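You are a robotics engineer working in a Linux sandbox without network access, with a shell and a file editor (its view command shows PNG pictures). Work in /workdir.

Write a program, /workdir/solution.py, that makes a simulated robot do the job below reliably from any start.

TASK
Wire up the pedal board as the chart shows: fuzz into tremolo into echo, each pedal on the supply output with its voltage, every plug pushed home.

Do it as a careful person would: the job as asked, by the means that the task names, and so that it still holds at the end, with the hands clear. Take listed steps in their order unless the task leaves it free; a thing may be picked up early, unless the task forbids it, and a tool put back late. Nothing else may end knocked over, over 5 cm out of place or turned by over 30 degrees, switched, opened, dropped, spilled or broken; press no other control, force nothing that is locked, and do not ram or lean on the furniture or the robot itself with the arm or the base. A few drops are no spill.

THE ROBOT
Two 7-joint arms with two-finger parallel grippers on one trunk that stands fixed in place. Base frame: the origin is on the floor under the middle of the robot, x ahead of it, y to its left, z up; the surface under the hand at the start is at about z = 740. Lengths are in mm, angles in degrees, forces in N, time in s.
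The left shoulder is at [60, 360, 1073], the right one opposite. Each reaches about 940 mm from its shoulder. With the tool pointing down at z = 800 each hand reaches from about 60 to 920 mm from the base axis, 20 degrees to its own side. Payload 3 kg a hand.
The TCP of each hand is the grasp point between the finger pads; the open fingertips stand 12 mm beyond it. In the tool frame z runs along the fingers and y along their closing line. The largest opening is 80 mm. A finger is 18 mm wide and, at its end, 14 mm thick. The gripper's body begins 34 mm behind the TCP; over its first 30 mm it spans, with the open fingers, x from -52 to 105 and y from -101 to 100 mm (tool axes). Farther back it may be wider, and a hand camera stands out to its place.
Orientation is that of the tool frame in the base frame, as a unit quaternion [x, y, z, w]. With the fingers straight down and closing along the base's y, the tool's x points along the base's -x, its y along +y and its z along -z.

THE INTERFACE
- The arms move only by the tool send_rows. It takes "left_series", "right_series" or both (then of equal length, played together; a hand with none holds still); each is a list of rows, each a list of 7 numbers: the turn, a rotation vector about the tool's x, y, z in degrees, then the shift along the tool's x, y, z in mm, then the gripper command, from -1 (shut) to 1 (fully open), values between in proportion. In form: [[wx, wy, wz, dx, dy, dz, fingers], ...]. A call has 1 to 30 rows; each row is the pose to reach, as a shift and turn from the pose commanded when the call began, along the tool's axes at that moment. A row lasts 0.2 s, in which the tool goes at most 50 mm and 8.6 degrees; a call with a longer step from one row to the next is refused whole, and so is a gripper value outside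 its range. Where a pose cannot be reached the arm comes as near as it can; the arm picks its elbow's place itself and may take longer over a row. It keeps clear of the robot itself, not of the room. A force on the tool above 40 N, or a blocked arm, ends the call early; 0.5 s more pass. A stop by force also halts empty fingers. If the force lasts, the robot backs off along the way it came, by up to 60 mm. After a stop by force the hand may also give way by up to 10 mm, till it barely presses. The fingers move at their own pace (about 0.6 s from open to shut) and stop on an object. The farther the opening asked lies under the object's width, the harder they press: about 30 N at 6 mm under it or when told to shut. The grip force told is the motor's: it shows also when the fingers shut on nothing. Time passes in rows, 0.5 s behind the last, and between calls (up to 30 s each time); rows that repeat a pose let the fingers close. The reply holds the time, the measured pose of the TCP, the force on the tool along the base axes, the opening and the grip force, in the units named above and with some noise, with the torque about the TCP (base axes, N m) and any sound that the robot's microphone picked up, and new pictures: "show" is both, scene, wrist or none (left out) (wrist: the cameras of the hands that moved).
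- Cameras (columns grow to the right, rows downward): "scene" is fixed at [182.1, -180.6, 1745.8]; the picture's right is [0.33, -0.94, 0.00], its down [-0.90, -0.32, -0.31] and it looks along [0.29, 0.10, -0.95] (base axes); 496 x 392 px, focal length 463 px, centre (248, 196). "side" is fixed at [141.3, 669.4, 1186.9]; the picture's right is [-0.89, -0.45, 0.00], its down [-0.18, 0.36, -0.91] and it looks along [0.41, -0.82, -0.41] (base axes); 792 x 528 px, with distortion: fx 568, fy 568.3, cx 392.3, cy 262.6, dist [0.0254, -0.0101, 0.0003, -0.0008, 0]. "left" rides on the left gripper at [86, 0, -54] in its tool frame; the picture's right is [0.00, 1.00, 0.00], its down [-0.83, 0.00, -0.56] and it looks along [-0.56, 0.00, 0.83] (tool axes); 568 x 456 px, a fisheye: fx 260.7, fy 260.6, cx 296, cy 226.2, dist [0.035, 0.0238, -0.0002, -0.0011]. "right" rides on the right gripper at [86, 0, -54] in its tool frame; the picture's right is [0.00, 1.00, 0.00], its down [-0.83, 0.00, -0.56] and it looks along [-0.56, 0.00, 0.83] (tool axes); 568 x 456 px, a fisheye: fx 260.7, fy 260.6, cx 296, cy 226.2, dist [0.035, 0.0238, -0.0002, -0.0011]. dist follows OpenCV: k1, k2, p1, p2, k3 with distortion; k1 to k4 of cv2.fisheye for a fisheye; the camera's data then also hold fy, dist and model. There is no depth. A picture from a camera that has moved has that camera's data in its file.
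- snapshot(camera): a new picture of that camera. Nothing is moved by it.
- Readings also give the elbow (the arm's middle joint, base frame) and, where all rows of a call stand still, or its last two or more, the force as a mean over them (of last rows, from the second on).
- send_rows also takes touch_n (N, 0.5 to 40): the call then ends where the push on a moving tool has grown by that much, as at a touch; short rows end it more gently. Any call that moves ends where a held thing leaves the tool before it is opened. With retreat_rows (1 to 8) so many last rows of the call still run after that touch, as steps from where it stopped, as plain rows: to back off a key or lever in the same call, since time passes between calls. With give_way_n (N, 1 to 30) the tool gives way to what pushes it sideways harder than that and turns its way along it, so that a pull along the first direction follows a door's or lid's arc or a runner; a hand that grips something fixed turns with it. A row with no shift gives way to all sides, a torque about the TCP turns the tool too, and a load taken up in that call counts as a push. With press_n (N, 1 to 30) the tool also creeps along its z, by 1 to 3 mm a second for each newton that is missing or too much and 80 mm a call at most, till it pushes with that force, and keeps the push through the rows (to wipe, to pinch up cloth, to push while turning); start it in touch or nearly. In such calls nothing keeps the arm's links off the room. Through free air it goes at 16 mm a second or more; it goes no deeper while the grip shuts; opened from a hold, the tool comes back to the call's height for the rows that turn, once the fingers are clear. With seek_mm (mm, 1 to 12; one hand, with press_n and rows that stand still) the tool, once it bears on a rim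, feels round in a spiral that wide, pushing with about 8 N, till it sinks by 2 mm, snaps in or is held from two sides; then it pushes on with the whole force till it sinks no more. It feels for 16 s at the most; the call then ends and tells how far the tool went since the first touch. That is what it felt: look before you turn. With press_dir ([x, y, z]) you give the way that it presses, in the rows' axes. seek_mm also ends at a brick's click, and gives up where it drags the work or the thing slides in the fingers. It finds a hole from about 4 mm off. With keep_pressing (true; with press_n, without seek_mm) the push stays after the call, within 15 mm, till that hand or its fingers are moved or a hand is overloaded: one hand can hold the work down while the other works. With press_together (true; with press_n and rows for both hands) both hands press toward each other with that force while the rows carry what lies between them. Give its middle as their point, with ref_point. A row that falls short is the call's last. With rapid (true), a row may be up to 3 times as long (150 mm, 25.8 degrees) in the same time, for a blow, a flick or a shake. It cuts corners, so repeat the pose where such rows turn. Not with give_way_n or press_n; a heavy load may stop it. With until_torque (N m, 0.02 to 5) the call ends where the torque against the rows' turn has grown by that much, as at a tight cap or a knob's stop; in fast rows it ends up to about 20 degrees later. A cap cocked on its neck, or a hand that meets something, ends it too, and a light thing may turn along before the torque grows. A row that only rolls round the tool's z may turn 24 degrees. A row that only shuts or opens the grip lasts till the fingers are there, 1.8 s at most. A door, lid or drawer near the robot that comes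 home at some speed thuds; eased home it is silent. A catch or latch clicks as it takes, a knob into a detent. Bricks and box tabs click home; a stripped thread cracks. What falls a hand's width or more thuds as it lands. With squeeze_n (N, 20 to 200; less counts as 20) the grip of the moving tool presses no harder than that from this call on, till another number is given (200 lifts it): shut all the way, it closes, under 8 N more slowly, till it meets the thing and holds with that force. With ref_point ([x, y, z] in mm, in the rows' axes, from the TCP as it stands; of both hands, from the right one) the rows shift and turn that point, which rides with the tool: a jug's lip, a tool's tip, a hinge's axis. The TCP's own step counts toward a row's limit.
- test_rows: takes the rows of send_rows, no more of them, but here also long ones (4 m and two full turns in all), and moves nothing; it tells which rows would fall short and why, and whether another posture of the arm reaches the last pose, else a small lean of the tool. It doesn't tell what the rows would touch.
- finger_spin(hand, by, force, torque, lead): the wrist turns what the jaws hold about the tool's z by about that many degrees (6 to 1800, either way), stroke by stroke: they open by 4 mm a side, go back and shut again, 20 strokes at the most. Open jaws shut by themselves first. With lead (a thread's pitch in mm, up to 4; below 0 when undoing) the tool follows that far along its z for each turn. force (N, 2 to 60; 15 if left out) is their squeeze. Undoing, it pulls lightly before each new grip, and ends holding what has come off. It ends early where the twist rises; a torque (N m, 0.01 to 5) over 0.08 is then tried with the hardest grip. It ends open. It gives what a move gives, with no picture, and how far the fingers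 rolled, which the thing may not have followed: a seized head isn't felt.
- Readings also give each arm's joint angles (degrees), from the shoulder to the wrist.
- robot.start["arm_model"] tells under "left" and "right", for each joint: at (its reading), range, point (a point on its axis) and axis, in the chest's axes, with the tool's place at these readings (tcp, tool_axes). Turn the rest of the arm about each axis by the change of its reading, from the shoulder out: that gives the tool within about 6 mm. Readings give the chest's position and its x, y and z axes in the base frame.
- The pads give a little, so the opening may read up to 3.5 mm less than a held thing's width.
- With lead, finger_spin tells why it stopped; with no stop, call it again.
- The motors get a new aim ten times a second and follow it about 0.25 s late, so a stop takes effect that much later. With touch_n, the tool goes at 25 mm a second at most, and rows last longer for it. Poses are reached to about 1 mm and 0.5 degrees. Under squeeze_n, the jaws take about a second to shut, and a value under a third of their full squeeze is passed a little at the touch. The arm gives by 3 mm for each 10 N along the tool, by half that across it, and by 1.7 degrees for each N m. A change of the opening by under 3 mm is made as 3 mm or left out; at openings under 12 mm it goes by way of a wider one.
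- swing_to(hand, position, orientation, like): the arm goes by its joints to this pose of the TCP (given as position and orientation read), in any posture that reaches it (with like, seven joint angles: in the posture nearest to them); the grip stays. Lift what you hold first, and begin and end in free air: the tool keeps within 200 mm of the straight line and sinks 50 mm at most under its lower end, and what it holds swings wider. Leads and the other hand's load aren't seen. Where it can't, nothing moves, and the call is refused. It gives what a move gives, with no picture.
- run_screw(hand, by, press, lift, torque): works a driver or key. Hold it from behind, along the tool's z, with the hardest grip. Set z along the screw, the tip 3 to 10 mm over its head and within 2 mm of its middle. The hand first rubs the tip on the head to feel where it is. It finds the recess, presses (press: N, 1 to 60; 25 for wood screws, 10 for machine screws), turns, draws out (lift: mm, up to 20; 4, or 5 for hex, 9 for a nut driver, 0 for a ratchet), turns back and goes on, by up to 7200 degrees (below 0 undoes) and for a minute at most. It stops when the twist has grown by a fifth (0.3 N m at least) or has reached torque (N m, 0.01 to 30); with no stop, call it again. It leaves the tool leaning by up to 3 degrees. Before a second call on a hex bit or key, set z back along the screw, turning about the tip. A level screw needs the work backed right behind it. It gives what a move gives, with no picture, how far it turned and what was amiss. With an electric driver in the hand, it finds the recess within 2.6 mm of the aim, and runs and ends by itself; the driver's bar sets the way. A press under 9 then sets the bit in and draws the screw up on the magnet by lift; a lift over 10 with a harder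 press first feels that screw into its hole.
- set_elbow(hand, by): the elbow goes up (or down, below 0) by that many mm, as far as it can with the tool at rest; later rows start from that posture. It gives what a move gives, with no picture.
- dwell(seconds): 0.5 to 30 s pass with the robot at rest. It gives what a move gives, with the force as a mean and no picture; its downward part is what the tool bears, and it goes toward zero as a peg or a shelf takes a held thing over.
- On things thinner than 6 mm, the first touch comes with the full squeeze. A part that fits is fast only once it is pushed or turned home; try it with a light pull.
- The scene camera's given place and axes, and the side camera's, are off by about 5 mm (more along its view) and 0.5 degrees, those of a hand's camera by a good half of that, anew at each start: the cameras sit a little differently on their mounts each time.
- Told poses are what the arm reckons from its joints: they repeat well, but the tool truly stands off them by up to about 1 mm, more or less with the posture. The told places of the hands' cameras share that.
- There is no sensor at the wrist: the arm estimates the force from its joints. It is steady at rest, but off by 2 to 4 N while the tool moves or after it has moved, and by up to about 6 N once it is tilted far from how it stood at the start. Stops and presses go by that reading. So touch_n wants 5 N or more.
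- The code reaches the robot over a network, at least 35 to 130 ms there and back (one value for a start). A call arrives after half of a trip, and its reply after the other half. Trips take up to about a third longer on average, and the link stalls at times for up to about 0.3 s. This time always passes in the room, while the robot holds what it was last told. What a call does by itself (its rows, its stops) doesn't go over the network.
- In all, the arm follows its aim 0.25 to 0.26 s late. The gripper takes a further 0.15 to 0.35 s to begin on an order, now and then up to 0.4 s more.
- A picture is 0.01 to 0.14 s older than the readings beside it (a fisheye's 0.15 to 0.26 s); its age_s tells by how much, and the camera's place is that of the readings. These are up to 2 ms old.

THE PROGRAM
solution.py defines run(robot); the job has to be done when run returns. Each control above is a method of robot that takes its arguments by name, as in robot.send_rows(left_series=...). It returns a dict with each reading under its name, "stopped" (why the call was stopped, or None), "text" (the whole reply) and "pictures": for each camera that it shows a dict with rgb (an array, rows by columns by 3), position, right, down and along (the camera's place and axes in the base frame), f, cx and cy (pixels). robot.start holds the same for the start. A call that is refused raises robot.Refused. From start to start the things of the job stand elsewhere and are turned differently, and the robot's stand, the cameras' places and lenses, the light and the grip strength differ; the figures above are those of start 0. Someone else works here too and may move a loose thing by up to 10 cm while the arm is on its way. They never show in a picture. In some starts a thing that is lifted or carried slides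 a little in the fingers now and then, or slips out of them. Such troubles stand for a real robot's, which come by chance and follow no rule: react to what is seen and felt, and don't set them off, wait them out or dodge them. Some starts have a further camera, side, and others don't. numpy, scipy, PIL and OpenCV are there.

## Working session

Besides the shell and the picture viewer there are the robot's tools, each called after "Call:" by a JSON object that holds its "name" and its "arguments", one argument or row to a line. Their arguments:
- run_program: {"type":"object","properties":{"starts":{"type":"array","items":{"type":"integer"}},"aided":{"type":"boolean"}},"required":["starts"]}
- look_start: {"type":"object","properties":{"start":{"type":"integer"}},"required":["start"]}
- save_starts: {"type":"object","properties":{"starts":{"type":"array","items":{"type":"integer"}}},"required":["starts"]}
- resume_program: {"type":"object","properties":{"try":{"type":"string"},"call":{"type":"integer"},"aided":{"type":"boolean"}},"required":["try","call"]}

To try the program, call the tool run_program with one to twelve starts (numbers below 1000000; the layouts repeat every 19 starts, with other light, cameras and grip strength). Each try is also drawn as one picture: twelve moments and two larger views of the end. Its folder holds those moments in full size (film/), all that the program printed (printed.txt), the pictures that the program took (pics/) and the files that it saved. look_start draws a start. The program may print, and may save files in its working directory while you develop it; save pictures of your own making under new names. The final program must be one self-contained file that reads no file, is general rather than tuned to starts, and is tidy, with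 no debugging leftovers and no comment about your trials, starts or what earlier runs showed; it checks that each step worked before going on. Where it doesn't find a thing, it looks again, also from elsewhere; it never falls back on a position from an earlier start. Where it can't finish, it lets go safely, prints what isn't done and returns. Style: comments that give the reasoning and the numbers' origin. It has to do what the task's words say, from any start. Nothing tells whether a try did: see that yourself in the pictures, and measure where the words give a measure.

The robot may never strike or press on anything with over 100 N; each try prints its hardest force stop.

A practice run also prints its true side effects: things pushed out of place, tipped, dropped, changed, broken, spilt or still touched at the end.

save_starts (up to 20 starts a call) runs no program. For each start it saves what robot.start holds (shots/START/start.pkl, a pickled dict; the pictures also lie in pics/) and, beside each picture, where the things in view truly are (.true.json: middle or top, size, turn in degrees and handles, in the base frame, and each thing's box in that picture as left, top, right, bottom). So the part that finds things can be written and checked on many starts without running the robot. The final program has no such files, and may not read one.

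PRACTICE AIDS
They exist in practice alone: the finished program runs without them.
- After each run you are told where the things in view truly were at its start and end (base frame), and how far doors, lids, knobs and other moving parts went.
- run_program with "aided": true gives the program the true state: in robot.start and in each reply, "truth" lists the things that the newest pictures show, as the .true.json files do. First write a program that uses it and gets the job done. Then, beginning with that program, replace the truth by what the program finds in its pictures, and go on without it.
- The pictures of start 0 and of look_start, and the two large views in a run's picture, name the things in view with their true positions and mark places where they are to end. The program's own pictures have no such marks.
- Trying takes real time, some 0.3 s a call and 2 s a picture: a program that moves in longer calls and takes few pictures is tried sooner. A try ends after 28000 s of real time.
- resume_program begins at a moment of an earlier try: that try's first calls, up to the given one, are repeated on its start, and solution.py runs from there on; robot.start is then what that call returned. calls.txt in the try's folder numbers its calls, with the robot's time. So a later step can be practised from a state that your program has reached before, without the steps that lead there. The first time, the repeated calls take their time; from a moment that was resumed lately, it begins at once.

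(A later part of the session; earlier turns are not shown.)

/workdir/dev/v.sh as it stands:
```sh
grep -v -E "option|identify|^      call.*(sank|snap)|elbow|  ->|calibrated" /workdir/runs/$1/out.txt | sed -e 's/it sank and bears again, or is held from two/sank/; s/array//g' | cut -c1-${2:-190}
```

```bash
cd /workdir && sh dev/v.sh 012_start1 200 | grep -E "SURVEY|MOVE|TROUBLE|INSPECT|lay|grasp" | tail -42
```

```text
  MOVE 255 right plug in power (-104,69,118) -> fuzz 9 V cost 1.6 along -15.0 slant 0 lean 0.0 open 29 
    grasp short -0.6 width 8.4 force [ 1.3 -0.1  0.2] [-3.9 -0.9  8.4] yaw 0 tilt 90
SURVEY 306 pic 50 board [ 668.1 -126.6] -6.0 o (-68,90,105) | a (-216,132,85) (-258,135,88) | o (-192,-388,153) (-173,-352,152) | o (-136,-483,-174) (-140,-443,-174) extra []
  MOVE 314 right sweep power (-68,90,104) -> supply 9 V cost 4.3 along -13.0 slant -90 lean 20.0 open 0 [-63.3  -9.5   0. ]
SURVEY 338 pic 55 board [ 668.5 -126.3] -6.0 o (-125,68,111) | a (-216,132,85) (-257,135,88) | o (-193,-388,153) (-174,-353,152) | o (-137,-483,-174) (-140,-444,-174) extra []
  MOVE 347 right plug in power (-124,65,112) -> supply 9 V cost 0.0 along -15.0 slant 0 lean 0.0 open 16 
    grasp short 0.9 width 8.6 force [ 0.9 -0.3  1.6] [-2.7 -0.4  9.9] yaw -1 tilt 90
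SURVEY 394 pic 62 board [ 668.8 -126. ] -6.0 a (-217,132,85) (-258,134,88) | o (-192,-388,152) (-175,-353,153) | o (-137,-483,-174) (-140,-444,-174) extra []
  MOVE 402 right plug in patch (-216,131,85) -> tremolo OUT cost 0.0 along -15.0 slant 0 lean 0.0 open 19 
    grasp short -0.1 width 11.6 force [ 0.5 -1.5  0.7] [-11.8  -0.9   7.1] yaw -1 tilt 91
SURVEY 446 pic 69 board [ 668.5 -126.5] -6.0 a (-256,91,103) | o (-193,-388,153) (-175,-352,153) | o (-137,-483,-174) (-140,-443,-175) extra []
  MOVE 453 right plug in patch (-256,89,102) -> echo IN cost 0.2 along -15.0 slant 0 lean 0.0 open 19 
    grasp short 0.2 width 11.6 force [ 1.1 -1.2 -0.2] [-11.5  -0.3   7.1] yaw 0 tilt 90
SURVEY 499 pic 76 board [ 668.7 -126.4] -6.0 o (-193,-388,153) (-174,-353,152) | o (-137,-483,-174) (-140,-444,-174) extra []
  MOVE 508 right plug in power (-172,-355,152) -> tremolo 18 V cost 0.0 along -15.0 slant 0 lean 0.0 open 16 
    grasp short -0.0 width 8.6 force [0.8 0.4 1.6] [-4.3  0.7  8. ] yaw -3 tilt 91
SURVEY 580 pic 87 board [ 668.3 -126.6] -6.0 o (-208,-396,156) | o (-129,-460,-122) (-144,-449,-143)0.66 extra []
  MOVE 597 right plug in power (-205,-399,155) -> supply 18 V cost 0.0 along -15.0 slant 0 lean 0.0 open 16 
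    grasp short 0.2 width 8.4 force [ 0.2 -0.4  1. ] [-3.   0.8  8.1] yaw -1 tilt 90
    INSPECT supply 18 V (np.float64(5.0), np.float32(0.86)) [-5.2 -3.2 -0.8]
    INSPECT supply 18 V (np.float64(5.0), np.float32(0.82)) [-5.2 -3.2 -0.8]
SURVEY 676 pic 97 board [ 670.2 -125.9] -6.2 o (-129,-461,-122)? (-180,-274,-113) extra ['(-159,-275,-96)']
  MOVE 686 right lay aside power (-177,-275,-112) -> echo 12 V cost 4.2 along 4.75 slant 0 lean 0.0 open 16 
  TROUBLE the fingers came down on something
SURVEY 727 pic 106 board [ 670.2 -126.1] -6.3 o (-128,-461,-122)? (-179,-275,-111) extra ['(-158,-275,-96)']
  MOVE 745 right plug in power (-177,-275,-112) -> echo 12 V cost 4.5 along -15.0 slant 0 lean 0.0 open 16 
  TROUBLE the fingers came down on something
SURVEY 786 pic 115 board [ 669.6 -126.2] -6.3 o (-128,-461,-122)? (-178,-275,-111) extra ['(-158,-275,-96)']
  MOVE 800 right lay aside power (-178,-273,-111) -> echo 12 V cost 5.1 along 4.75 slant -180 lean 0.0 open 16 
  TROUBLE the fingers came down on something
SURVEY 841 pic 124 board [ 669.5 -126. ] -6.2 o (-128,-461,-122)? (-178,-276,-111) extra ['(-157,-275,-96)']
  MOVE 860 right plug in power (-177,-274,-111) -> echo 12 V cost 5.9 along -15.0 slant 15 lean 0.0 open 21 
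  TROUBLE the fingers came down on something
SURVEY 899 pic 133 board [ 669.3 -126.1] -6.3 o (-128,-461,-122)? (-178,-275,-111) extra ['(-157,-275,-96)']
  MOVE 914 right lay aside power (-177,-272,-111) -> echo 12 V cost 7.1 along -9.0 slant 0 lean 0.0 open 16 
  TROUBLE the fingers came down on something
SURVEY 964 pic 142 board [ 670.3 -126.1] -6.2 o (-129,-461,-122)? (-179,-275,-111) extra ['(-159,-274,-97)']
  MOVE 978 right plug in power (-178,-272,-111) -> echo 12 V cost 7.8 along -15.0 slant 0 lean 0.0 open 29 
  TROUBLE the fingers came down on something
SURVEY 1029 pic 151 board [ 669.8 -126. ] -6.3 o (-128,-461,-122)? (-178,-275,-111) extra ['(-158,-275,-97)']
  MOVE 1044 right lay aside power (-177,-273,-111) -> echo 12 V cost 7.8 along -9.0 slant -180 lean 0.0 open 16 
  TROUBLE the fingers came down on something
```

```bash
cd /workdir && sh dev/v.sh 012_start6 220 | grep -v -E "pre |push " | head -90
```

```text
      swung [-37.3 -21.9  -1.6 145.1  -1.   57.  -38.4]
SURVEY 77 pic 24 board [550.2   2.9] -2.3 a (-221,109,127) (-191,135,126) | o (-90,4,103) -? | a (-69,174,60) (-105,192,59) | o (-109,-348,-167) (-100,-387,-166) | o (-131,-487,-141) (-157,-455,-142) extra []
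  MOVE 94 left plug in patch (-105,191,60) -> tremolo IN cost 0.0 along -15.0 slant 0 lean 0.0 open 19 
    grasp short -0.1 width 11.6 force [ 0.  -1.1 -1.2] [-12.2  -0.4   7.8] yaw 0 tilt 90
    seek depth 18.3 off [-11.7   0.8  -0.7] t sank and bears again, or is held from two  
SURVEY 157 pic 35 board [550.3   1.4] -2.3 a (-237,31,129) (-224,38,124) | o (-93,2,106) (-51,14,102) | a (-71,108,67) | o (-109,-347,-166) (-99,-386,-166) | o (-131,-486,-142) (-156,-454,-142) extra []
      swung [ 41.3  10.6   1.2 127.7  -0.6  41.9  -3.2]
  MOVE 177 left lay aside power (-92,1,106) -> supply 9 V cost 4.0 along -15.0 slant -150 lean 0.0 open 28 
    grasp short 0.0 width 8.4 force [ 2.4 -1.1 -0.9] [4.3 0.3 8.6] yaw 0 tilt 90
    lay at (-152,47,150)
      swung [-37.7 -22.3  -1.4 145.4  -1.   57.  -38.4]
SURVEY 233 pic 44 board [550.3   1.5] -2.3 a (-236,30,129) (-222,37,124) | o (-155,48,147) (-54,16,123) | a (-70,106,64) | o (-109,-348,-167) (-99,-386,-166) | o (-131,-486,-141) (-156,-455,-142) extra []
  MOVE 241 left sweep patch (-69,106,64) -> fuzz OUT cost 4.2 along -13.0 slant -90 lean 20.0 open 0 [-47.8  25.1   0. ]
SURVEY 289 pic 53 board [550.7   1.7] -2.3 a (-236,30,129) (-222,37,124) | o (-156,50,140) (-54,16,123) | a (-126,116,99) | o (-110,-348,-166) (-100,-387,-166) | o (-132,-487,-141) (-157,-455,-142) extra []
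  MOVE 298 left plug in patch (-126,114,97) -> fuzz OUT cost 0.7 along -15.0 slant -15 lean 0.0 open 24 
    grasp short 0.4 width 11.6 force [ 1.8 -0.3 -1.7] [-11.6  -0.3   5.9] yaw -3 tilt 94
    seek depth 13.1 off [-16.9   0.8  -2.2] t sank and bears again, or is held from two  
    INSPECT fuzz OUT (np.float64(8.8), np.float32(0.95)) [-10.8   1.    0.6]
    INSPECT fuzz OUT (np.float64(9.0), np.float32(0.95)) [-10.8   1.    0.6]
    again fuzz OUT 11.6 [-10.8   0.1   6.2] yaw 0 tilt 90
      swung [-39.2 -21.8   0.5 144.6  -0.1  57.3 -39.1]
SURVEY 386 pic 67 board [550.7   1.3] -2.2 a (-234,26,134) (-221,36,128) | o (-158,37,122) (-55,17,124) | o (-110,-347,-167) (-100,-386,-167) | o (-132,-485,-142) (-157,-454,-142) extra []
      swung [  34.7    0.3    9.   141.8    0.2   37.7 -195.9]
  MOVE 408 left plug in power (-156,35,122) -> supply 9 V cost 0.0 along -15.0 slant 0 lean 0.0 open 16 
    grasp short -0.2 width 8.4 force [ 0.7 -0.6 -1.5] [-4.6 -0.2  8.4] yaw 3 tilt 89
    seek depth 7.1 off [-2.4  0.8 -0.1] t sank and bears again, or is held from two  snap
      swung [-37.8 -22.3  -1.3 145.4  -0.6  56.5 -38.6]
      swung [-40.4 -22.3   1.3 145.4   0.8  56.5 -39.9]
SURVEY 487 pic 78 board [550.7   1.2] -2.3 a (-234,26,134) (-221,36,128) | o (-24,44,79) | o (-109,-347,-166) (-100,-386,-166) | o (-132,-486,-142) (-157,-454,-142) extra []
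      swung [  47.1   -6.4    3.2  149.9    0.4   36.6 -183.8]
  MOVE 508 left lay aside patch (-220,34,128) -> tremolo OUT cost 10.6 along -15.0 slant 0 lean 0.0 open 32 
    grasp short 0.2 width 23.8 force [-0.6 -1.4  3.1] [-12.4   5.8   7.3] yaw 0 tilt 90
    lay at (-192,47,150)
      swung [-39.7 -22.    0.9 144.7   0.   57.6 -39.1]
SURVEY 574 pic 87 board [550.9   1.5] -2.3 a (-207,76,130) (-204,54,120) | o (-17,43,82)0.63 | o (-109,-347,-166) (-100,-386,-166) | o (-132,-486,-141) (-157,-455,-142) extra ['(-104,-43,116)']
      swung [  43.8  -16.7   -0.9  160.8   -0.1   35.7 -189.1]
  MOVE 595 left lay aside patch (-206,74,130) -> tremolo OUT cost 5.5 along 29.0 slant 0 lean 0.0 open 12 
    grasp short 0.2 width 4.8 force [ 1.4 -2.5  0.2] [32.9 -0.1  8. ] yaw 2 tilt 88
    lay at (-192,107,150)
      call 225 send_rows t 613.2  | stopped in row 6 (left hand): the force on the tool passed its limit at 40 N (the readings are from after the stop); the commanded
      swung [-39.8 -22.    1.  145.    0.3  57.1 -39.1]
SURVEY 659 pic 96 board [550.8   1.5] -2.3 a (-211,126,122) (-205,85,120) | o (-17,43,82)0.48 | o (-110,-347,-166) (-100,-386,-166) | o (-133,-486,-141) (-157,-455,-142) extra []
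      swung [  38.5  -20.7   -1.5  164.6   -0.6   35.7 -202.4]
  MOVE 679 left lay aside patch (-210,123,122) -> tremolo OUT cost 4.8 along 15.0 slant 0 lean 0.0 open 12 
    grasp short 0.2 width 4.8 force [-0.3 -2.2  0.1] [18.6 -0.4  6.9] yaw 3 tilt 86
    lay at (-212,147,150)
      swung [-37.2 -22.5  -1.9 145.4  -0.7  57.2 -38.3]
SURVEY 742 pic 105 board [550.4   1.6] -2.3 a (-223,155,122) (-201,97,124) | o (-12,45,80)0.54 | o (-109,-347,-166) (-100,-386,-166) | o (-132,-486,-141) (-156,-454,-142) extra []
  MOVE 758 left plug in patch (-222,151,122) -> tremolo OUT cost 0.0 along -15.0 slant 0 lean 0.0 open 19 
    grasp short 0.3 width 11.6 force [ 0.5 -1.4 -2.2] [-11.2   0.    7.7] yaw 1 tilt 90
    seek depth 19.7 off [-10.3   1.1  -0.1] t sank and bears again, or is held from two  
      swung [-39.8 -22.2   1.  144.7   0.3  57.5 -39. ]
SURVEY 836 pic 116 board [550.6   1.4] -2.3 a (-214,48,110) | o (-8,44,73)0.57 | o (-109,-347,-166) (-100,-386,-166) | o (-132,-485,-141) (-157,-454,-142) extra []
      swung [  46.2   -7.2    2.1  150.9    0.2   36.3 -203.7]
  MOVE 858 left plug in patch (-213,46,111) -> echo IN cost 0.2 along -15.0 slant 0 lean 0.0 open 19 
    grasp short -0.3 width 11.6 force [-0.3 -1.8 -1.1] [-12.4  -0.4   7.3] yaw 0 tilt 90
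    seek depth 18.8 off [-11.2   0.4  -0.2] t sank and bears again, or is held from two  
      swung [-37.4 -21.8  -1.3 144.8  -1.1  57.1 -38.6]
SURVEY 934 pic 127 board [550.5   1.5] -2.3 o (-6,41,74)0.59 | o (-109,-347,-166) (-100,-386,-166) | o (-133,-486,-142) (-157,-454,-142) extra ['(-11,38,66)']
  TROUBLE no loose plug is in sight and within reach
SURVEY 974 pic 135 board [550.8   1.6] -2.2 o (-7,43,75)0.51 | o (-110,-347,-167) (-100,-386,-167) | o (-133,-486,-141) (-157,-454,-142) extra ['(-66,-55,-124)']
  TROUBLE no loose plug is in sight and within reach
      swung [-38.1 -22.5  -1.1 145.6  -0.7  56.6 -38.4]
SURVEY 1014 pic 143 board [550.5   1.5] -2.2 o (-6,43,74)0.56 | o (-110,-347,-167) (-100,-386,-167) | o (-133,-486,-141) (-157,-454,-142) extra []
  TROUBLE no loose plug is in sight and within reach
SURVEY 1056 pic 151 board [550.7   1.6] -2.3 o (-7,44,75)0.48 | o (-110,-347,-166) (-100,-386,-166) | o (-133,-486,-141) (-157,-454,-142) extra []
  TROUBLE no loose plug is in sight and within reach
SURVEY 1094 pic 159 board [550.7   1.2] -2.2 o (-7,44,75)0.46 | o (-110,-347,-167) (-100,-385,-167) | o (-132,-486,-141) (-157,-454,-142) extra ['(-67,-55,-125)']
  TROUBLE no loose plug is in sight and within reach
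SURVEY 1135 pic 167 board [551.2   1.3] -2.2 o (-6,44,75)0.55 | o (-110,-347,-167) (-101,-386,-167) | o (-133,-486,-141) (-158,-454,-142) extra ['(-66,-54,-125)']
  TROUBLE no loose plug is in sight and within reach
SURVEY 1176 pic 175 board [550.5   1.4] -2.2 o (-6,44,75)0.56 | o (-109,-347,-167) (-100,-386,-167) | o (-132,-486,-141) (-157,-455,-142) extra ['(-67,-54,-125)']
  TROUBLE no loose plug is in sight and within reach
```

```bash
cd /workdir && cat dev/sc.py dev/lg.py && sh dev/v.sh 012_start1 260 | grep -A8 "MOVE 686" && python3 dev/lg.py 012_start1 | sed -n 95,108p
```

```text
import sys,glob,cv2,numpy as np
sys.path.insert(0,'/workdir/dev'); from lg import sheet
ims=[]
for spec in sys.argv[1].split(','):
    if ':' in spec: run,spec=spec.split(':')
    im=cv2.imread(f'/workdir/runs/{run}/scene{int(spec):03d}.jpg')[...,::-1]
    hid=(abs(im.astype(int)-[90,90,130]).sum(2)<30)
    im=np.ascontiguousarray(im); cv2.putText(im,f'{run} {spec}',(5,20),0,0.7,(255,255,0),2); ims.append(im)
sheet(ims,int(sys.argv[2]) if len(sys.argv)>2 else 2,float(sys.argv[3]) if len(sys.argv)>3 else 0.55)
import pickle,glob,sys,numpy as np,cv2
def load(run):
    out=[]
    with open(f'/workdir/runs/{run}/log.pks','rb') as f:
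        while True:
            try: out.append(pickle.load(f))
            except EOFError: break
    return out
def pic(e): return next(iter(e[2]['pictures'].values()))
def side(e): return next(iter(e[2]['pictures']))
def sheet(ims,cols=3,scale=1.0,name='a'):
    h=max(i.shape[0] for i in ims); w=max(i.shape[1] for i in ims)
    ims=[cv2.copyMakeBorder(i if i.ndim==3 else np.dstack([i]*3),0,h-i.shape[0],0,w-i.shape[1],cv2.BORDER_CONSTANT) for i in ims]
    while len(ims)%cols: ims.append(np.zeros_like(ims[0]))
    S=np.vstack([np.hstack(ims[i:i+cols]) for i in range(0,len(ims),cols)])
    if scale!=1: S=cv2.resize(S,None,fx=scale,fy=scale,interpolation=cv2.INTER_AREA)
    cv2.imwrite(f'/workdir/view/{name}.png',S[...,::-1])
if __name__=='__main__':
    L=load(sys.argv[1])
    if len(sys.argv)<3: print([(i,e[0],side(e)[0],e[1]) for i,e in enumerate(L)]); sys.exit()
    ims=[]
    for i in map(int,sys.argv[2].split(',')):
        im=np.ascontiguousarray(pic(L[i])['rgb'][::-1,::-1] if side(L[i]) in('left','right') else pic(L[i])['rgb']); cv2.putText(im,f'{i} {L[i][0]}',(5,20),0,0.6,(255,255,0),2); ims.append(im)
    sheet(ims,int(sys.argv[3]) if len(sys.argv)>3 else 3,float(sys.argv[4]) if len(sys.argv)>4 else 1)
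  MOVE 686 right lay aside power (-177,-275,-112) -> echo 12 V cost 4.2 along 4.75 slant 0 lean 0.0 open 16 
      call 270 send_rows t 693.4  | stopped in row 7 (right hand): the force on the tool changed by as much as was asked; the commanded pose now lies on the row's lin
  TROUBLE the fingers came down on something
SURVEY 727 pic 106 board [ 670.2 -126.1] -6.3 o (-128,-461,-122)? (-179,-275,-111) extra ['(-158,-275,-96)']
      swung [-16.7 -10.2  16.3 153.7   5.2  36.  113.6]
  MOVE 745 right plug in power (-177,-275,-112) -> echo 12 V cost 4.5 along -15.0 slant 0 lean 0.0 open 16 
      call 291 send_rows t 752.5  | stopped in row 5 (right hand): the force on the tool changed by as much as was asked; the commanded pose now lies on the row's lin
  TROUBLE the fingers came down on something
SURVEY 786 pic 115 board [ 669.6 -126.2] -6.3 o (-128,-461,-122)? (-178,-275,-111) extra ['(-158,-275,-96)']
```

```bash
cd /workdir && python3 dev/sc.py 012_start6:24,35,44,53,67,78,87,127 4 0.5
```

```text
(no output)
```

View /workdir/view/a.png

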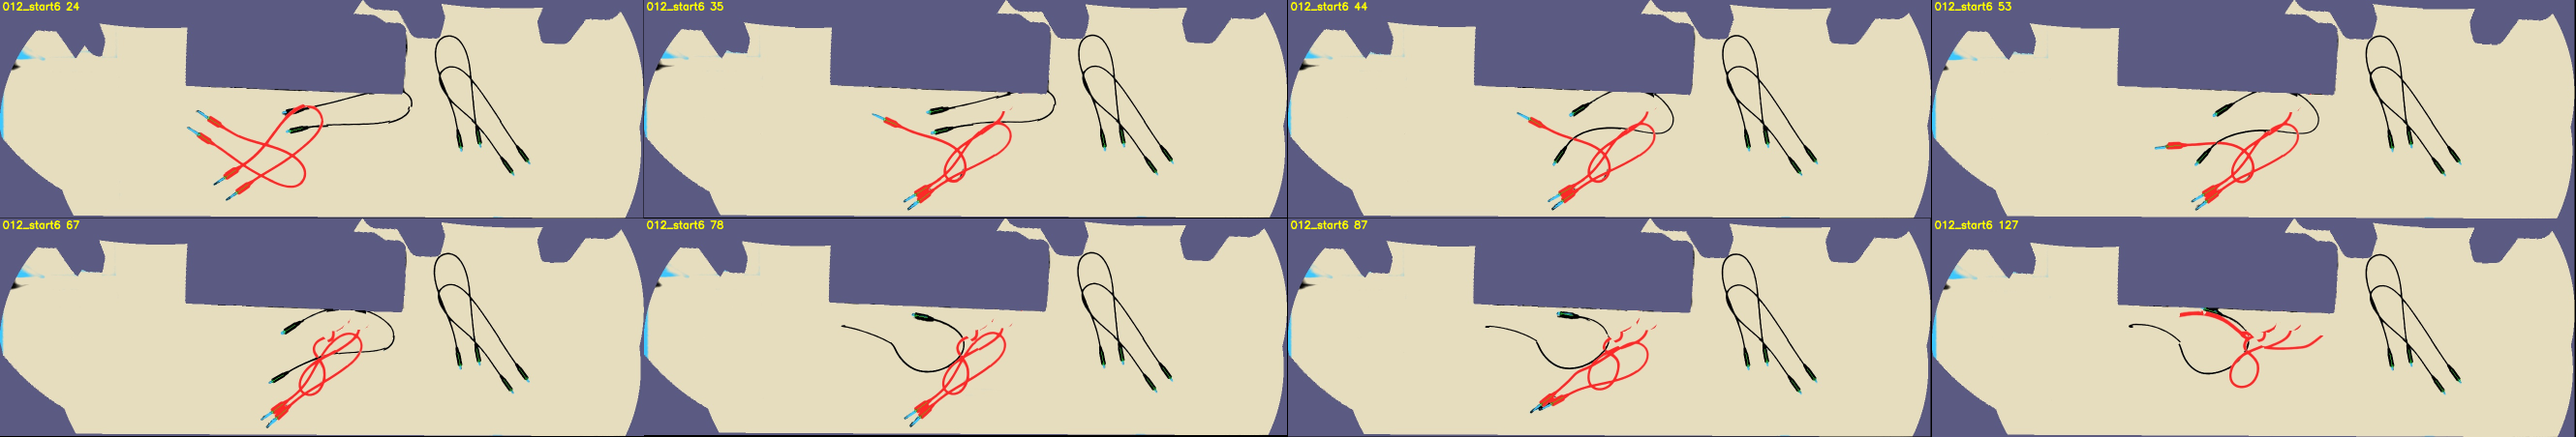

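```bash
cd /workdir && grep -n "call 225" runs/012_start6/out.txt | cut -c1-400; sed -n 220,230p runs/012_start6/calls.txt | cut -c1-330; for s in 0 9 10 13; do echo == $s; sh dev/v.sh 012_start$s 150 | grep -E "MOVE|TROUBLE|lay at|again|BOARD|CAME|no arr|not seen" | sed -e 's/along -15.0 slant 0 lean 0.0//' ; grep INSPECT runs/012_start$s/out.txt | tail -10 | sed -e 's/np.float..//g; s/    INSPECT//' | tr '\n' ';'; echo; done
```

```text
81:      call 225 send_rows t 613.2  | stopped in row 6 (left hand): the force on the tool passed its limit at 40 N (the readings are from after the stop); the commanded
220 604.0 s send_rows
221 605.7 s send_rows
222 607.3 s send_rows
223 608.0 s send_rows
224 611.6 s send_rows
225 613.2 s send_rows
226 614.0 s send_rows
227 616.1 s send_rows
228 617.5 s send_rows
229 622.1 s send_rows
230 624.8 s send_rows
== 0
  MOVE 101 right plug in patch (-86,249,88) -> tremolo IN cost 1.0 along -15.0 slant 15 lean 0.0 open 24 
  MOVE 163 right sweep patch (-53,180,77) -> fuzz OUT cost 8.0 along -13.0 slant -90 lean 20.0 open 0 [-70.4   9.6   0. ]
  MOVE 222 left lay aside patch (-127,175,97) -> fuzz OUT cost 4.0 along 15.0 slant -180 lean 0.0 open 12 
    lay at (-187,132,120)
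  MOVE 271 right lay aside patch (-200,112,103) -> fuzz OUT cost 4.5 along 15.0 slant 0 lean 0.0 open 12 
    lay at (-187,112,120)
  MOVE 315 right plug in patch (-185,108,105) -> fuzz OUT cost 0.2  open 19 
  MOVE 371 right plug in power (-132,147,101) -> fuzz 9 V cost 4.1  open 16 
  TROUBLE the power plug is no longer where it lay
  MOVE 472 left sweep power (-30,156,92) -> supply 9 V cost 5.8 along -13.0 slant 90 lean -20.0 open 0 [-90.3 -11.1   0. ]
  MOVE 524 right plug in power (-124,129,121) -> supply 9 V cost 0.0  open 16 
  MOVE 580 right plug in patch (-155,249,88) -> tremolo OUT cost 0.2  open 19 
  MOVE 632 right plug in patch (-212,98,91) -> echo IN cost 0.5  open 19 
  MOVE 692 left plug in power (-246,-304,-168) -> tremolo 18 V cost 0.0  open 16 
    seek depth 3.9 off [-5.6  0.9  0.1] t sank and bears again, or is held from two  
  MOVE 764 left plug in power (-234,-346,-129) -> supply 18 V cost 0.0  open 16 
    seek depth 6.2 off [-3.3  0.7  1.4] t sank and bears again, or is held from two  
  MOVE 832 right plug in power (-184,-382,170) -> echo 12 V cost 0.0  open 16 
  MOVE 892 right plug in power (-187,-389,-94) -> supply 12 V cost 0.3  open 16 
 tremolo OUT ((-0.5), (0.91)) [-0.3  0.1 -0.2]; tremolo 18 V ((0.0), (0.95)) [ 0.2 -0.1 -0.2]; tremolo IN ((-2.0), (0.9)) [-0.1  0.3 -0.2]; fuzz OUT ((1.8), (0.82)) [-0.7  0.4 -0.2]; fuzz 9 V ((-1.0), (0.75)) [-0.2  0.2 -0.2]; echo 12 V ((-1.5), (0.93)) [-0.7 -0.5 -0.2]; echo IN ((0.0), (0.92)) [-1.9 -0.1 -0.2]; supply 18 V ((0.0), (0.96)) [-1.3 -0.3 -0.2]; supply 12 V ((0.2), (0.97)) [-1.1 -0.2  0.8]; supply 9 V ((0.0), (0.98)) [-0.9 -0.2 -0.2];
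== 9
  MOVE 96 right lay aside patch (-72,167,76) -> tremolo IN cost 4.5 along -15.0 slant -45 lean 0.0 open 42 
    lay at (-180,134,90)
  MOVE 146 right plug in patch (-183,144,104) -> tremolo IN cost 0.0  open 19 
  MOVE 215 right plug in patch (-138,157,73) -> fuzz OUT cost 0.6  open 19 
    again fuzz OUT 11.5 [-10.4   0.5   7.3] yaw 0 tilt 91
    again fuzz OUT 11.7 [-9.8  1.3  6.9] yaw 0 tilt 91
    again fuzz OUT 11.7 [-10.4   1.2   6.2] yaw 0 tilt 91
    again fuzz OUT 11.5 [-11.2   0.9   7.2] yaw 0 tilt 91
  MOVE 340 right plug in power (-135,104,90) -> fuzz 9 V cost 5.0  open 16 
  MOVE 395 right sweep power (-86,91,82) -> supply 9 V cost 4.9 along -13.0 slant -90 lean 0.0 open 0 [-34.    0.9   0. ]
  MOVE 426 right lay aside power (-115,91,84) -> supply 9 V cost 5.8 along -9.0 slant 0 lean 0.0 open 16 
    lay at (-200,95,90)
  MOVE 468 right plug in power (-200,95,94) -> supply 9 V cost 0.0  open 16 
  MOVE 524 right plug in patch (-120,298,92) -> tremolo OUT cost 0.0  open 19 
  MOVE 576 right plug in patch (-184,195,87) -> echo IN cost 0.0  open 19 
  MOVE 629 right plug in power (-197,-269,-173) -> tremolo 18 V cost 0.0  open 16 
  MOVE 690 right plug in power (-194,-309,178) -> supply 18 V cost 0.0  open 16 
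  MOVE 756 right plug in power (-181,-356,177) -> echo 12 V cost 0.0  open 16 
  MOVE 811 right plug in power (-178,-396,-94) -> supply 12 V cost 0.0  open 16 
 tremolo OUT ((-0.5), (0.84)) [-1.   0.7  0.1]; tremolo 18 V ((1.0), (0.84)) [-1.4  0.   0.1]; tremolo IN ((2.2), (0.84)) [-1.4  0.1  0.1]; fuzz OUT ((0.8), (0.83)) [-1.3  0.4  0.1]; fuzz 9 V ((1.0), (0.85)) [-1.6  0.7  0.1]; echo 12 V ((0.8), (0.87)) [-1.   0.2  0.1]; echo IN ((1.2), (0.86)) [-3.   0.5  0.1]; supply 18 V ((0.0), (0.92)) [-1.8 -0.2  0.1]; supply 12 V ((0.5), (0.91)) [-2.4  0.   1.1]; supply 9 V ((1.2), (0.93)) [-2.9  0.3  0.1];
== 10
  MOVE 116 right plug in patch (-178,102,74) -> tremolo IN cost 0.0  open 19 
  MOVE 183 right lay aside patch (-139,90,72) -> fuzz OUT cost 4.0 along 15.0 slant 0 lean 0.0 open 12 
    lay at (-172,92,60)
  MOVE 266 left lay aside patch (-173,88,82) -> fuzz OUT cost 3.6 along -15.0 slant -180 lean 0.0 open 19 
    lay at (-219,54,90)
  MOVE 321 right lay aside patch (-217,61,88) -> fuzz OUT cost 5.5 along -22.0 slant 0 lean 0.0 open 19 
    lay at (-160,-25,90)
  MOVE 408 left plug in patch (-162,-29,96) -> fuzz OUT cost 0.6  open 19 
    seek depth 16.0 off [-14.   -0.   -0.3] t sank and bears again, or is held from two  
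    no arrival right [ 3.5 -0.3  2.1] 0 [ 25.5  38.5  28.  103.6 -24.9  44.2 -48.7] [ 51.4  34.3   0.  105.1   0.   40.6 -64.1]
  MOVE 507 right plug in power (-177,217,106) -> fuzz 9 V cost 0.0  open 16 
    again fuzz 9 V 8.7 [-0.9 -0.7  8. ] yaw -2 tilt 91
  MOVE 598 right lay aside patch (-72,210,48) -> tremolo OUT cost 4.5 along -15.0 slant -45 lean 0.0 open 42 
    lay at (-105,300,0)
  MOVE 660 right plug in power (-171,352,104) -> supply 9 V cost 0.0  open 16 
  MOVE 735 right plug in power (-121,-256,143) -> tremolo 18 V cost 0.0  open 16 
  MOVE 810 right plug in power (-167,-292,155) -> supply 18 V cost 0.0  open 16 
  MOVE 880 right lay aside patch (-99,301,30) -> tremolo OUT cost 4.0 along 15.0 slant 0 lean 0.0 open 12 
    lay at (-85,240,0)
  MOVE 936 right plug in patch (-85,245,6) -> tremolo OUT cost 0.5  open 19 
  MOVE 1004 right plug in patch (-168,149,108) -> echo IN cost 0.2  open 19 
  MOVE 1079 right plug in power (-287,-338,157) -> echo 12 V cost 0.0  open 16 
  MOVE 1150 right plug in power (-282,-343,-111) -> supply 12 V cost 0.0  open 16 
 tremolo OUT ((0.5), (0.85)) [-1.  -0.5 -0.3]; tremolo 18 V ((1.5), (0.84)) [-0.5 -0.4 -0.3]; tremolo IN ((0.5), (0.86)) [-0.6 -0.7 -0.3]; fuzz OUT ((0.2), (0.85)) [-0.6 -1.  -0.3]; fuzz 9 V ((1.0), (0.91)) [-1.1 -0.7 -0.3]; echo 12 V ((0.2), (0.9)) [ 0.5 -0.4 -0.3]; echo IN ((-1.0), (0.91)) [ 0.4 -0.7 -0.3]; supply 18 V ((-0.2), (0.95)) [ 0.4 -1.3 -0.3]; supply 12 V ((0.0), (0.93)) [-0.1 -0.8 -0.3]; supply 9 V ((-0.5), (0.86)) [ 0.  -2.4 -0.3];
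== 13
  MOVE 98 right plug in patch (-103,227,116) -> tremolo IN cost 0.5  open 19 
  MOVE 152 right plug in patch (-159,202,112) -> fuzz OUT cost 0.5  open 19 
  MOVE 219 right plug in patch (-183,129,90) -> tremolo OUT cost 0.4  open 19 
  MOVE 284 right plug in patch (-219,58,89) -> echo IN cost 0.2  open 19 
  MOVE 348 right lay aside power (-131,122,105) -> fuzz 9 V cost 4.0 along 4.75 slant 0 lean 0.0 open 16 
    lay at (-127,172,120)
  MOVE 390 right plug in power (-126,171,117) -> fuzz 9 V cost 0.0  open 16 
  MOVE 447 right plug in power (-140,101,126) -> supply 9 V cost 0.0  open 16 
  MOVE 511 right plug in power (-165,-335,177) -> tremolo 18 V cost 0.4 along -15.0 slant 0 lean 10.0 open 16 
    lay at (-122,-420,0)
  MOVE 589 right plug in power (-61,-350,176) -> tremolo 18 V cost 0.0  open 16 
  MOVE 648 right plug in power (-66,-437,-126) -> supply 18 V cost 0.0  open 16 
  MOVE 707 right plug in power (-139,-403,94) -> echo 12 V cost 0.0  open 16 
  MOVE 762 right lay aside power (-162,-348,-96) -> supply 12 V cost 3.8 along -15.0 slant -180 lean 20.0 open 16 
    lay at (-99,-315,-90)
  MOVE 802 right plug in power (-95,-317,-79) -> supply 12 V cost 0.0  open 16 
 tremolo OUT ((1.2), (0.86)) [-1.5  0.5  0.2]; tremolo 18 V ((2.5), (0.84)) [-0.3  0.9  0.2]; tremolo IN ((0.5), (0.84)) [-0.7  0.7  0.2]; fuzz OUT ((0.5), (0.86)) [-1.9  0.7  0.2]; fuzz 9 V ((1.8), (0.87)) [-0.6  0.2  0.2]; echo 12 V ((0.0), (0.92)) [-1.   0.4  0.2]; echo IN ((0.5), (0.88)) [-2.5  0.1  0.2]; supply 18 V ((0.8), (0.93)) [-1.3  0.6  1.2]; supply 12 V ((0.0), (0.92)) [-0.4  0.7  1.2]; supply 9 V ((0.2), (0.93)) [-0.5 -0.3  0.2];
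```

```bash
cd /workdir && sh dev/v.sh 012_start9 170 | grep -A44 "MOVE 215" | sed -e 's/np.float..//g' | grep -v swung; sh dev/v.sh 012_start13 170 | grep -A8 "MOVE 511"; sh dev/v.sh 012_start10 170 | grep -A14 "MOVE 507"| sed -e 's/np.float..//g'
```

```text
  MOVE 215 right plug in patch (-138,157,73) -> fuzz OUT cost 0.6 along -15.0 slant 0 lean 0.0 open 19 
    grasp short 2.1 width 11.7 force [-1.5 -0.6  4.3] [-7.4  0.5  7. ] yaw 0 tilt 82
    pre [-6.3  0.9  7.3] yaw 1 tilt 81 11.7 [ 1.4 -1.  -0.7] [ 14.9  28.8  -2.9 126.1   3.9  25.3   5.2]
    seek depth 11.6 off [-18.4  -0.6   1.6] sank 
      push -2.7 F 13.3  
      push 0.3 F 12.2  
      push 2.3 F 11.8  
    INSPECT fuzz OUT ((12.5), (0.93)) [-15.4  -0.   -0.9]
    INSPECT fuzz OUT ((12.5), (0.92)) [-15.4  -0.   -0.9]
    again fuzz OUT 11.5 [-10.4   0.5   7.3] yaw 0 tilt 91
      push -4.4 F 20.0  
    INSPECT fuzz OUT ((9.8), (0.91)) [-13.2   1.    0.1]
    INSPECT fuzz OUT ((9.2), (0.91)) [-13.2   1.    0.1]
    again fuzz OUT 11.7 [-9.8  1.3  6.9] yaw 0 tilt 91
      push -3.3 F 16.0  
    INSPECT fuzz OUT ((7.5), (0.9)) [-10.8   0.7   0.1]
    INSPECT fuzz OUT ((7.0), (0.89)) [-10.8   0.7   0.1]
    again fuzz OUT 11.7 [-10.4   1.2   6.2] yaw 0 tilt 91
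      push -2.2 F 16.4  
    INSPECT fuzz OUT ((3.2), (0.87)) [-5.7  0.1  0.1]
    again fuzz OUT 11.5 [-11.2   0.9   7.2] yaw 0 tilt 91
      push -2.4 F 13.2  
      push 0.5 F 11.2 snap 
SURVEY 331 pic 58 board [ 656.6 -160.5] 6.2 a (-158,298,95) (-119,302,96) | o (-197,-268,-173) (-192,-308,-173) | o (-182,-354,176) (-184,-394,176) | o (-85,94,81) (-134,
  MOVE 340 right plug in power (-135,104,90) -> fuzz 9 V cost 5.0 along -15.0 slant 0 lean 0.0 open 16 
      call 150 send_rows t 348.2  | stopped in row 6 (right hand): the force on the tool changed by as much as was asked; the commanded pose now lies on the row's lin
    grasp short 3.3 width 8.5 force [ 0.6 -0.2  0.6] [-2.8  0.7 12.5] yaw 0 tilt 90
    pre [-1.6  0.5 12. ] yaw 0 tilt 90 8.5 [-0.3 -0.2 -0.8] [ 14.9  32.7  -0.9 118.2   1.4  29.3   6.7]
    seek depth 7.1 off [-2.4 -1.1 -0.6] sank 
      push -0.7 F 10.1 snap 
SURVEY 387 pic 65 board [ 656.6 -160.6] 6.2 a (-158,298,93) (-119,303,96) | o (-197,-268,-173) (-192,-307,-173) | o (-182,-355,177) (-184,-394,176) | o (-85,94,81) extra 
  MOVE 395 right sweep power (-86,91,82) -> supply 9 V cost 4.9 along -13.0 slant -90 lean 0.0 open 0 [-34.    0.9   0. ]
SURVEY 418 pic 70 board [ 657.  -160.4] 6.2 a (-157,300,90) (-118,302,93) | o (-197,-268,-174) (-192,-307,-173) | o (-182,-355,176) (-184,-394,176) | o (-114,94,83) extra
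  MOVE 426 right lay aside power (-115,91,84) -> supply 9 V cost 5.8 along -9.0 slant 0 lean 0.0 open 16 
      call 186 send_rows t 433.7  | stopped in row 6 (right hand): the force on the tool changed by as much as was asked; the commanded pose now lies on the row's lin
    grasp short 2.1 width 8.5 force [ 0.9 -0.3 -0.6] [ 3.5  0.5 11.6] yaw 0 tilt 90
    lay at (-200,95,90)
SURVEY 460 pic 75 board [ 656.8 -160.5] 6.3 a (-158,300,89) (-119,302,91) | o (-197,-268,-174) (-192,-308,-173) | o (-182,-354,176) (-184,-394,176) | o (-200,98,95) extra
  MOVE 468 right plug in power (-200,95,94) -> supply 9 V cost 0.0 along -15.0 slant 0 lean 0.0 open 16 
    grasp short 0.3 width 8.5 force [ 0.1 -0.5 -0.5] [-2.   1.1  9.4] yaw -1 tilt 90
    pre [-0.2  0.5  9.7] yaw 0 tilt 90 8.5 [ 0.8 -0.8 -0.7] [32.5 43.6  3.6 97.8 -3.4 38.7 31.5]
    seek depth 9.3 off [-0.2 -0.9 -0.3] sank snap
SURVEY 515 pic 82 board [ 657.3 -160. ] 6.1 a (-158,299,89) (-119,302,91) | o (-198,-269,-173) (-192,-308,-173) | o (-182,-356,177) (-184,-395,177) extra []
  MOVE 524 right plug in patch (-120,298,92) -> tremolo OUT cost 0.0 along -15.0 slant 0 lean 0.0 open 19 
    grasp short 0.2 width 11.5 force [-0.5  1.8  0.5] [-11.7   0.3   8.3] yaw 0 tilt 90
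  MOVE 511 right plug in power (-165,-335,177) -> tremolo 18 V cost 0.4 along -15.0 slant 0 lean 10.0 open 16 
    grasp short -0.0 width 8.6 force [0.9 0.9 1. ] [-1.7 -0.4 10.8] yaw -3 tilt 91
    pre [-2.2  0.2 10.3] yaw 0 tilt 90 8.6 [ 0.3 -0.1  0.2] [ 18.   19.8  -6.6 149.1 -11.5   2.2  27.5]
    seek depth 2.2 off [-7.3  1.1  1. ] sank 
    lay at (-122,-420,0)
SURVEY 572 pic 90 board [548.8 -98.4] -3.8 o (-125,-413,22) (-169,-377,174) | o (-59,-407,172) (-62,-349,174) extra []
      swung [ -11.2   -6.8   -0.4  150.4    0.3   36.2 -182.6]
  MOVE 589 right plug in power (-61,-350,176) -> tremolo 18 V cost 0.0 along -15.0 slant 0 lean 0.0 open 16 
    grasp short 0.1 width 8.6 force [0.5 0.2 0. ] [-2.1 -0.1  9.1] yaw -3 tilt 91
  MOVE 507 right plug in power (-177,217,106) -> fuzz 9 V cost 0.0 along -15.0 slant 0 lean 0.0 open 16 
    grasp short 1.0 width 8.4 force [0.4 0.9 1.5] [-0.7  0.1  8.6] yaw 4 tilt 87
    pre [-0.1 -0.4  8.5] yaw 5 tilt 86 8.4 [-1.6  1.1  1. ] [ 41.3  42.4 -17.  102.6  18.9  37.9   3.9]
    seek depth 6.9 off [-2.6  0.1  2.6] sank 
      push -2.5 F 21.0  
    INSPECT fuzz 9 V ((5.2), (0.85)) [-4.9  1.8 -0.2]
    INSPECT fuzz 9 V ((5.2), (0.84)) [-4.9  1.8 -0.2]
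    again fuzz 9 V 8.7 [-0.9 -0.7  8. ] yaw -2 tilt 91
      push 0.0 F 5.5 snap 
      swung [-37.6 -22.1  -1.5 145.4  -0.8  56.4 -38.6]
SURVEY 590 pic 75 board [669.6 -23.1] 10.0 a (-71,211,49) (-114,231,56) | o (-149,-286,142) (-124,-254,140) | o (-102,226,82) | o (-307,-372,158) (-291,-336,157) extra []
  MOVE 598 right lay aside patch (-72,210,48) -> tremolo OUT cost 4.5 along -15.0 slant -45 lean 0.0 open 42 
    grasp short 0.3 width 11.4 force [1.5 0.  0.3] [-12.1  -0.6   8.9] yaw 0 tilt 90
    lay at (-105,300,0)
      call 231 send_rows t 616.9  | stopped in row 4 (right hand): the force on the tool changed by as much as was asked; the commanded pose now lies on the row's lin
```

```bash
cd /workdir && sh dev/v.sh 012_start0 210 | grep -E "SURVEY|TROUBLE" | sed -n 5,9p; sh dev/v.sh 012_start10 210 | grep -E "SURVEY" | sed -n 1,6p;  sh dev/v.sh 012_start1 210 | grep -E "SURVEY|MOVE" | sed -n 1,8p; cat runs/012_start*/out.txt | grep -E "seek depth|push " | awk '/seek/{printf "\n%s %s", $3, ($0 ~ /snap/ ? "snap" : "")} /push/{printf " | %s F%s %s", $2, $4, $5}' | sort -n | tr '\n' ';' | cut -c1-2600
```

```text
SURVEY 307 pic 50 board [546.6  -6. ] 4.4 a (-186,113,106) | o (-185,-382,170) (-192,-421,170) | a (-153,250,86) (-197,247,85) | o (-241,-343,-168) (-249,-304,-168) | o (-26,147,81) (-132,147,100) extra []
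SURVEY 360 pic 57 board [546.7  -6.3] 4.4 o (-185,-382,169) (-192,-421,170) | a (-154,250,85) (-198,247,85) | o (-241,-343,-168) (-249,-304,-168) | o (-26,147,81) (-132,147,100) extra []
SURVEY 418 pic 64 board [546.8  -6.2] 4.4 o (-185,-381,169) (-192,-421,170) | a (-155,251,89) (-198,247,85) | o (-241,-343,-168) (-249,-304,-169) | o (-30,156,92) extra []
  TROUBLE the power plug is no longer where it lay
SURVEY 456 pic 73 board [547.   -6.2] 4.4 o (-185,-382,170) (-192,-421,170) | a (-154,249,89) (-197,246,84) | o (-242,-343,-167) (-250,-304,-168) | o (-30,156,92) extra []
SURVEY 91 pic 24 board [668.2 -22.9] 9.5 a (-45,286,77) (-84,295,77) | o (-144,-288,142) (-120,-256,142) | a (-176,107,74) (-136,95,69) | o (-135,230,115) (-86,236,109) | o (-301,-375,159) (-285,-339,158) extra
SURVEY 171 pic 31 board [668.5 -22.6] 9.5 a (-44,287,77) (-84,297,76) | o (-145,-289,142) (-121,-257,142) | a (-137,93,71) | o (-135,228,116) (-86,234,109) | o (-302,-376,158) (-287,-339,158) extra []
SURVEY 249 pic 40 board [668.1 -22.7] 9.5 a (-43,264,55) (-90,280,72) | o (-144,-288,142) (-120,-256,142) | a (-172,98,83)0.58 | o (-123,245,92) (-96,232,89) | o (-301,-375,159) (-286,-338,158) extra []
SURVEY 306 pic 45 board [668.9 -23.2] 9.6 a (-73,211,45) (-114,230,47) | o (-146,-287,142) (-121,-255,141) | a (-217,61,88) | o (-177,215,106) (-103,227,80) | o (-304,-375,158) (-288,-338,158) extra []
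SURVEY 389 pic 54 board [668.2 -22.6] 9.5 a (-73,209,46) (-114,228,46) | o (-144,-288,142) (-120,-257,142) | a (-163,-24,96) | o (-176,214,106) (-102,226,80) | o (-301,-376,159) (-286,-339,158) extra []
SURVEY 486 pic 65 board [670.4 -23.6] 10.0 a (-73,211,45) (-114,230,46) | o (-149,-286,142) (-124,-254,141) | o (-176,217,105) (-102,228,79) | o (-307,-372,158) (-291,-335,157) extra []
SURVEY 80 pic 24 board [ 668.2 -126.6] -6.0 a (-181,109,96) (-139,114,93) | o (-70,90,118) (-105,72,117) | a (-215,135,86) (-257,137,87) | o (-192,-388,153) (-175,-352,153) | o (-136,-483,-173) (-139,-443,-174)
  MOVE 106 right plug in patch (-140,108,93) -> tremolo IN cost 0.2 along -15.0 slant 0 lean 0.0 open 19 
SURVEY 151 pic 31 board [ 668.1 -126.5] -6.0 a (-200,101,103) | o (-70,90,117) (-105,72,117) | a (-216,132,86) (-257,135,87) | o (-192,-388,153) (-173,-353,153) | o (-136,-483,-173) (-139,-444,-173) extra []
  MOVE 159 right lay aside patch (-199,95,103) -> fuzz OUT cost 3.6 along -22.0 slant 0 lean 0.0 open 19 
SURVEY 193 pic 36 board [ 668.  -126.2] -5.9 a (-156,120,93) | o (-70,91,117) (-105,72,117) | a (-215,132,85) (-257,135,88) | o (-193,-388,153) (-174,-353,152) | o (-137,-483,-174) (-140,-444,-174) extra []
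  MOVE 201 right plug in patch (-157,114,93) -> fuzz OUT cost 0.2 along -15.0 slant 0 lean 0.0 open 19 
SURVEY 246 pic 43 board [ 668.1 -126.3] -6.0 o (-70,90,118) (-105,73,117) | a (-215,132,85) (-257,135,88) | o (-193,-388,153) (-174,-353,152) | o (-136,-483,-174) (-140,-444,-174) extra []
  MOVE 255 right plug in power (-104,69,118) -> fuzz 9 V cost 1.6 along -15.0 slant 0 lean 0.0 open 29 
;2.2 ;3.8  | -1.3 F10.7 snap;3.9  | -0.9 F8.4 snap;4.0  | -1.0 F11.9 snap;4.4  | -0.9 F8.2 snap;4.8  | -0.3 F6.8 snap;4.8  | -0.3 F9.6 snap;5.3  | 0.4 F7.5 snap;5.5  | -1.1 F19.6  | 1.5 F6.1 snap;6.0  | -3.2 F14.7  | 0.9 F9.6 snap;6.2  | 0.2 F7.7 snap;6.3  | 0.4 F6.1 snap;6.9  | -2.5 F21.0  | 0.0 F5.5 snap;7.1  | -0.7 F10.1 snap;7.1 snap;7.5  | -0.2 F7.3 snap;7.6  | 5.7 F8.4 snap;7.8 snap;8.0 snap;8.3 snap;8.4 snap;9.0 snap;9.2 snap;9.3 snap;9.3 snap;9.4 snap;9.5 snap;9.6 snap;10.0 snap;10.7  | -1.4 F8.2  | 1.1 F8.5  | 3.7 F11.5 snap;10.8 snap;11.6  | -2.7 F13.3  | 0.3 F12.2  | 2.3 F11.8  | -4.4 F20.0  | -3.3 F16.0  | -2.2 F16.4  | -2.4 F13.2  | 0.5 F11.2 snap;13.1  | -6.0 F22.8  | -0.9 F9.8  | 1.4 F8.6 snap;16.0  | -2.1 F13.7  | 0.6 F15.3 snap;18.0  | -1.9 F11.4  | 0.9 F11.6 snap;18.3  | -0.6 F8.3  | 1.6 F10.7 snap;18.3  | -0.9 F7.4 snap;18.5  | -0.3 F7.4 snap;18.8  | -0.6 F8.6 snap;18.9  | -1.2 F9.2 snap;19.0  | -0.1 F10.1 snap;19.1  | -0.2 F8.2 snap;19.1  | -2.2 F14.1  | 1.7 F10.0 snap;19.2  | -0.2 F8.9 snap;19.3  | -0.7 F7.7 snap;19.3  | -0.7 F9.2 snap;19.3  | -2.4 F12.8  | 1.0 F10.5 snap;19.5  | -0.2 F7.7 snap;19.5  | -0.7 F7.4  | 1.5 F10.3 snap;19.6  | -0.4 F8.4 snap;19.6  | -1.0 F8.0  | 0.8 F11.8 snap;19.6  | -2.6 F14.2  | 0.1 F13.8  | 3.3 F9.4 snap;19.7  | -0.2 F7.7  | 1.5 F10.6 snap;20.0  | -0.8 F8.5  | 1.1 F12.0 snap;
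```

```bash
cd /workdir && python3 dev/sc.py 012_start1:76,87,97,012_start10:24,33,42,51,62,75 3 0.6 || ls runs/012_start10/*.jpg
```

```text
runs/012_start10/scene024.jpg
runs/012_start10/scene031.jpg
runs/012_start10/scene040.jpg
runs/012_start10/scene045.jpg
runs/012_start10/scene054.jpg
runs/012_start10/scene065.jpg
runs/012_start10/scene075.jpg
runs/012_start10/scene080.jpg
runs/012_start10/scene087.jpg
runs/012_start10/scene094.jpg
runs/012_start10/scene101.jpg
runs/012_start10/scene106.jpg
runs/012_start10/scene113.jpg
runs/012_start10/scene120.jpg
runs/012_start10/scene127.jpg[ WARN:0@0.137] global loadsave.cpp:275 findDecoder imread_('/workdir/runs/012_start10/scene033.jpg'): can't open/read file: check file path/integrity
Traceback (most recent call last):
  File "/workdir/dev/sc.py", line 6, in <module>
    im=cv2.imread(f'/workdir/runs/{run}/scene{int(spec):03d}.jpg')[...,::-1]
       ~~~~~~~~~~~~~~~~~~~~~~~~~~~~~~~~~~~~~~~~~~~~~~~~~~~~~~~~~~~^^^^^^^^^^
TypeError: 'NoneType' object is not subscriptable
```

```bash
cd /workdir && python3 dev/sc.py 012_start1:76,87,97,012_start10:24,31,40,45,54,75 3 0.6
```

```text
(no output)
```

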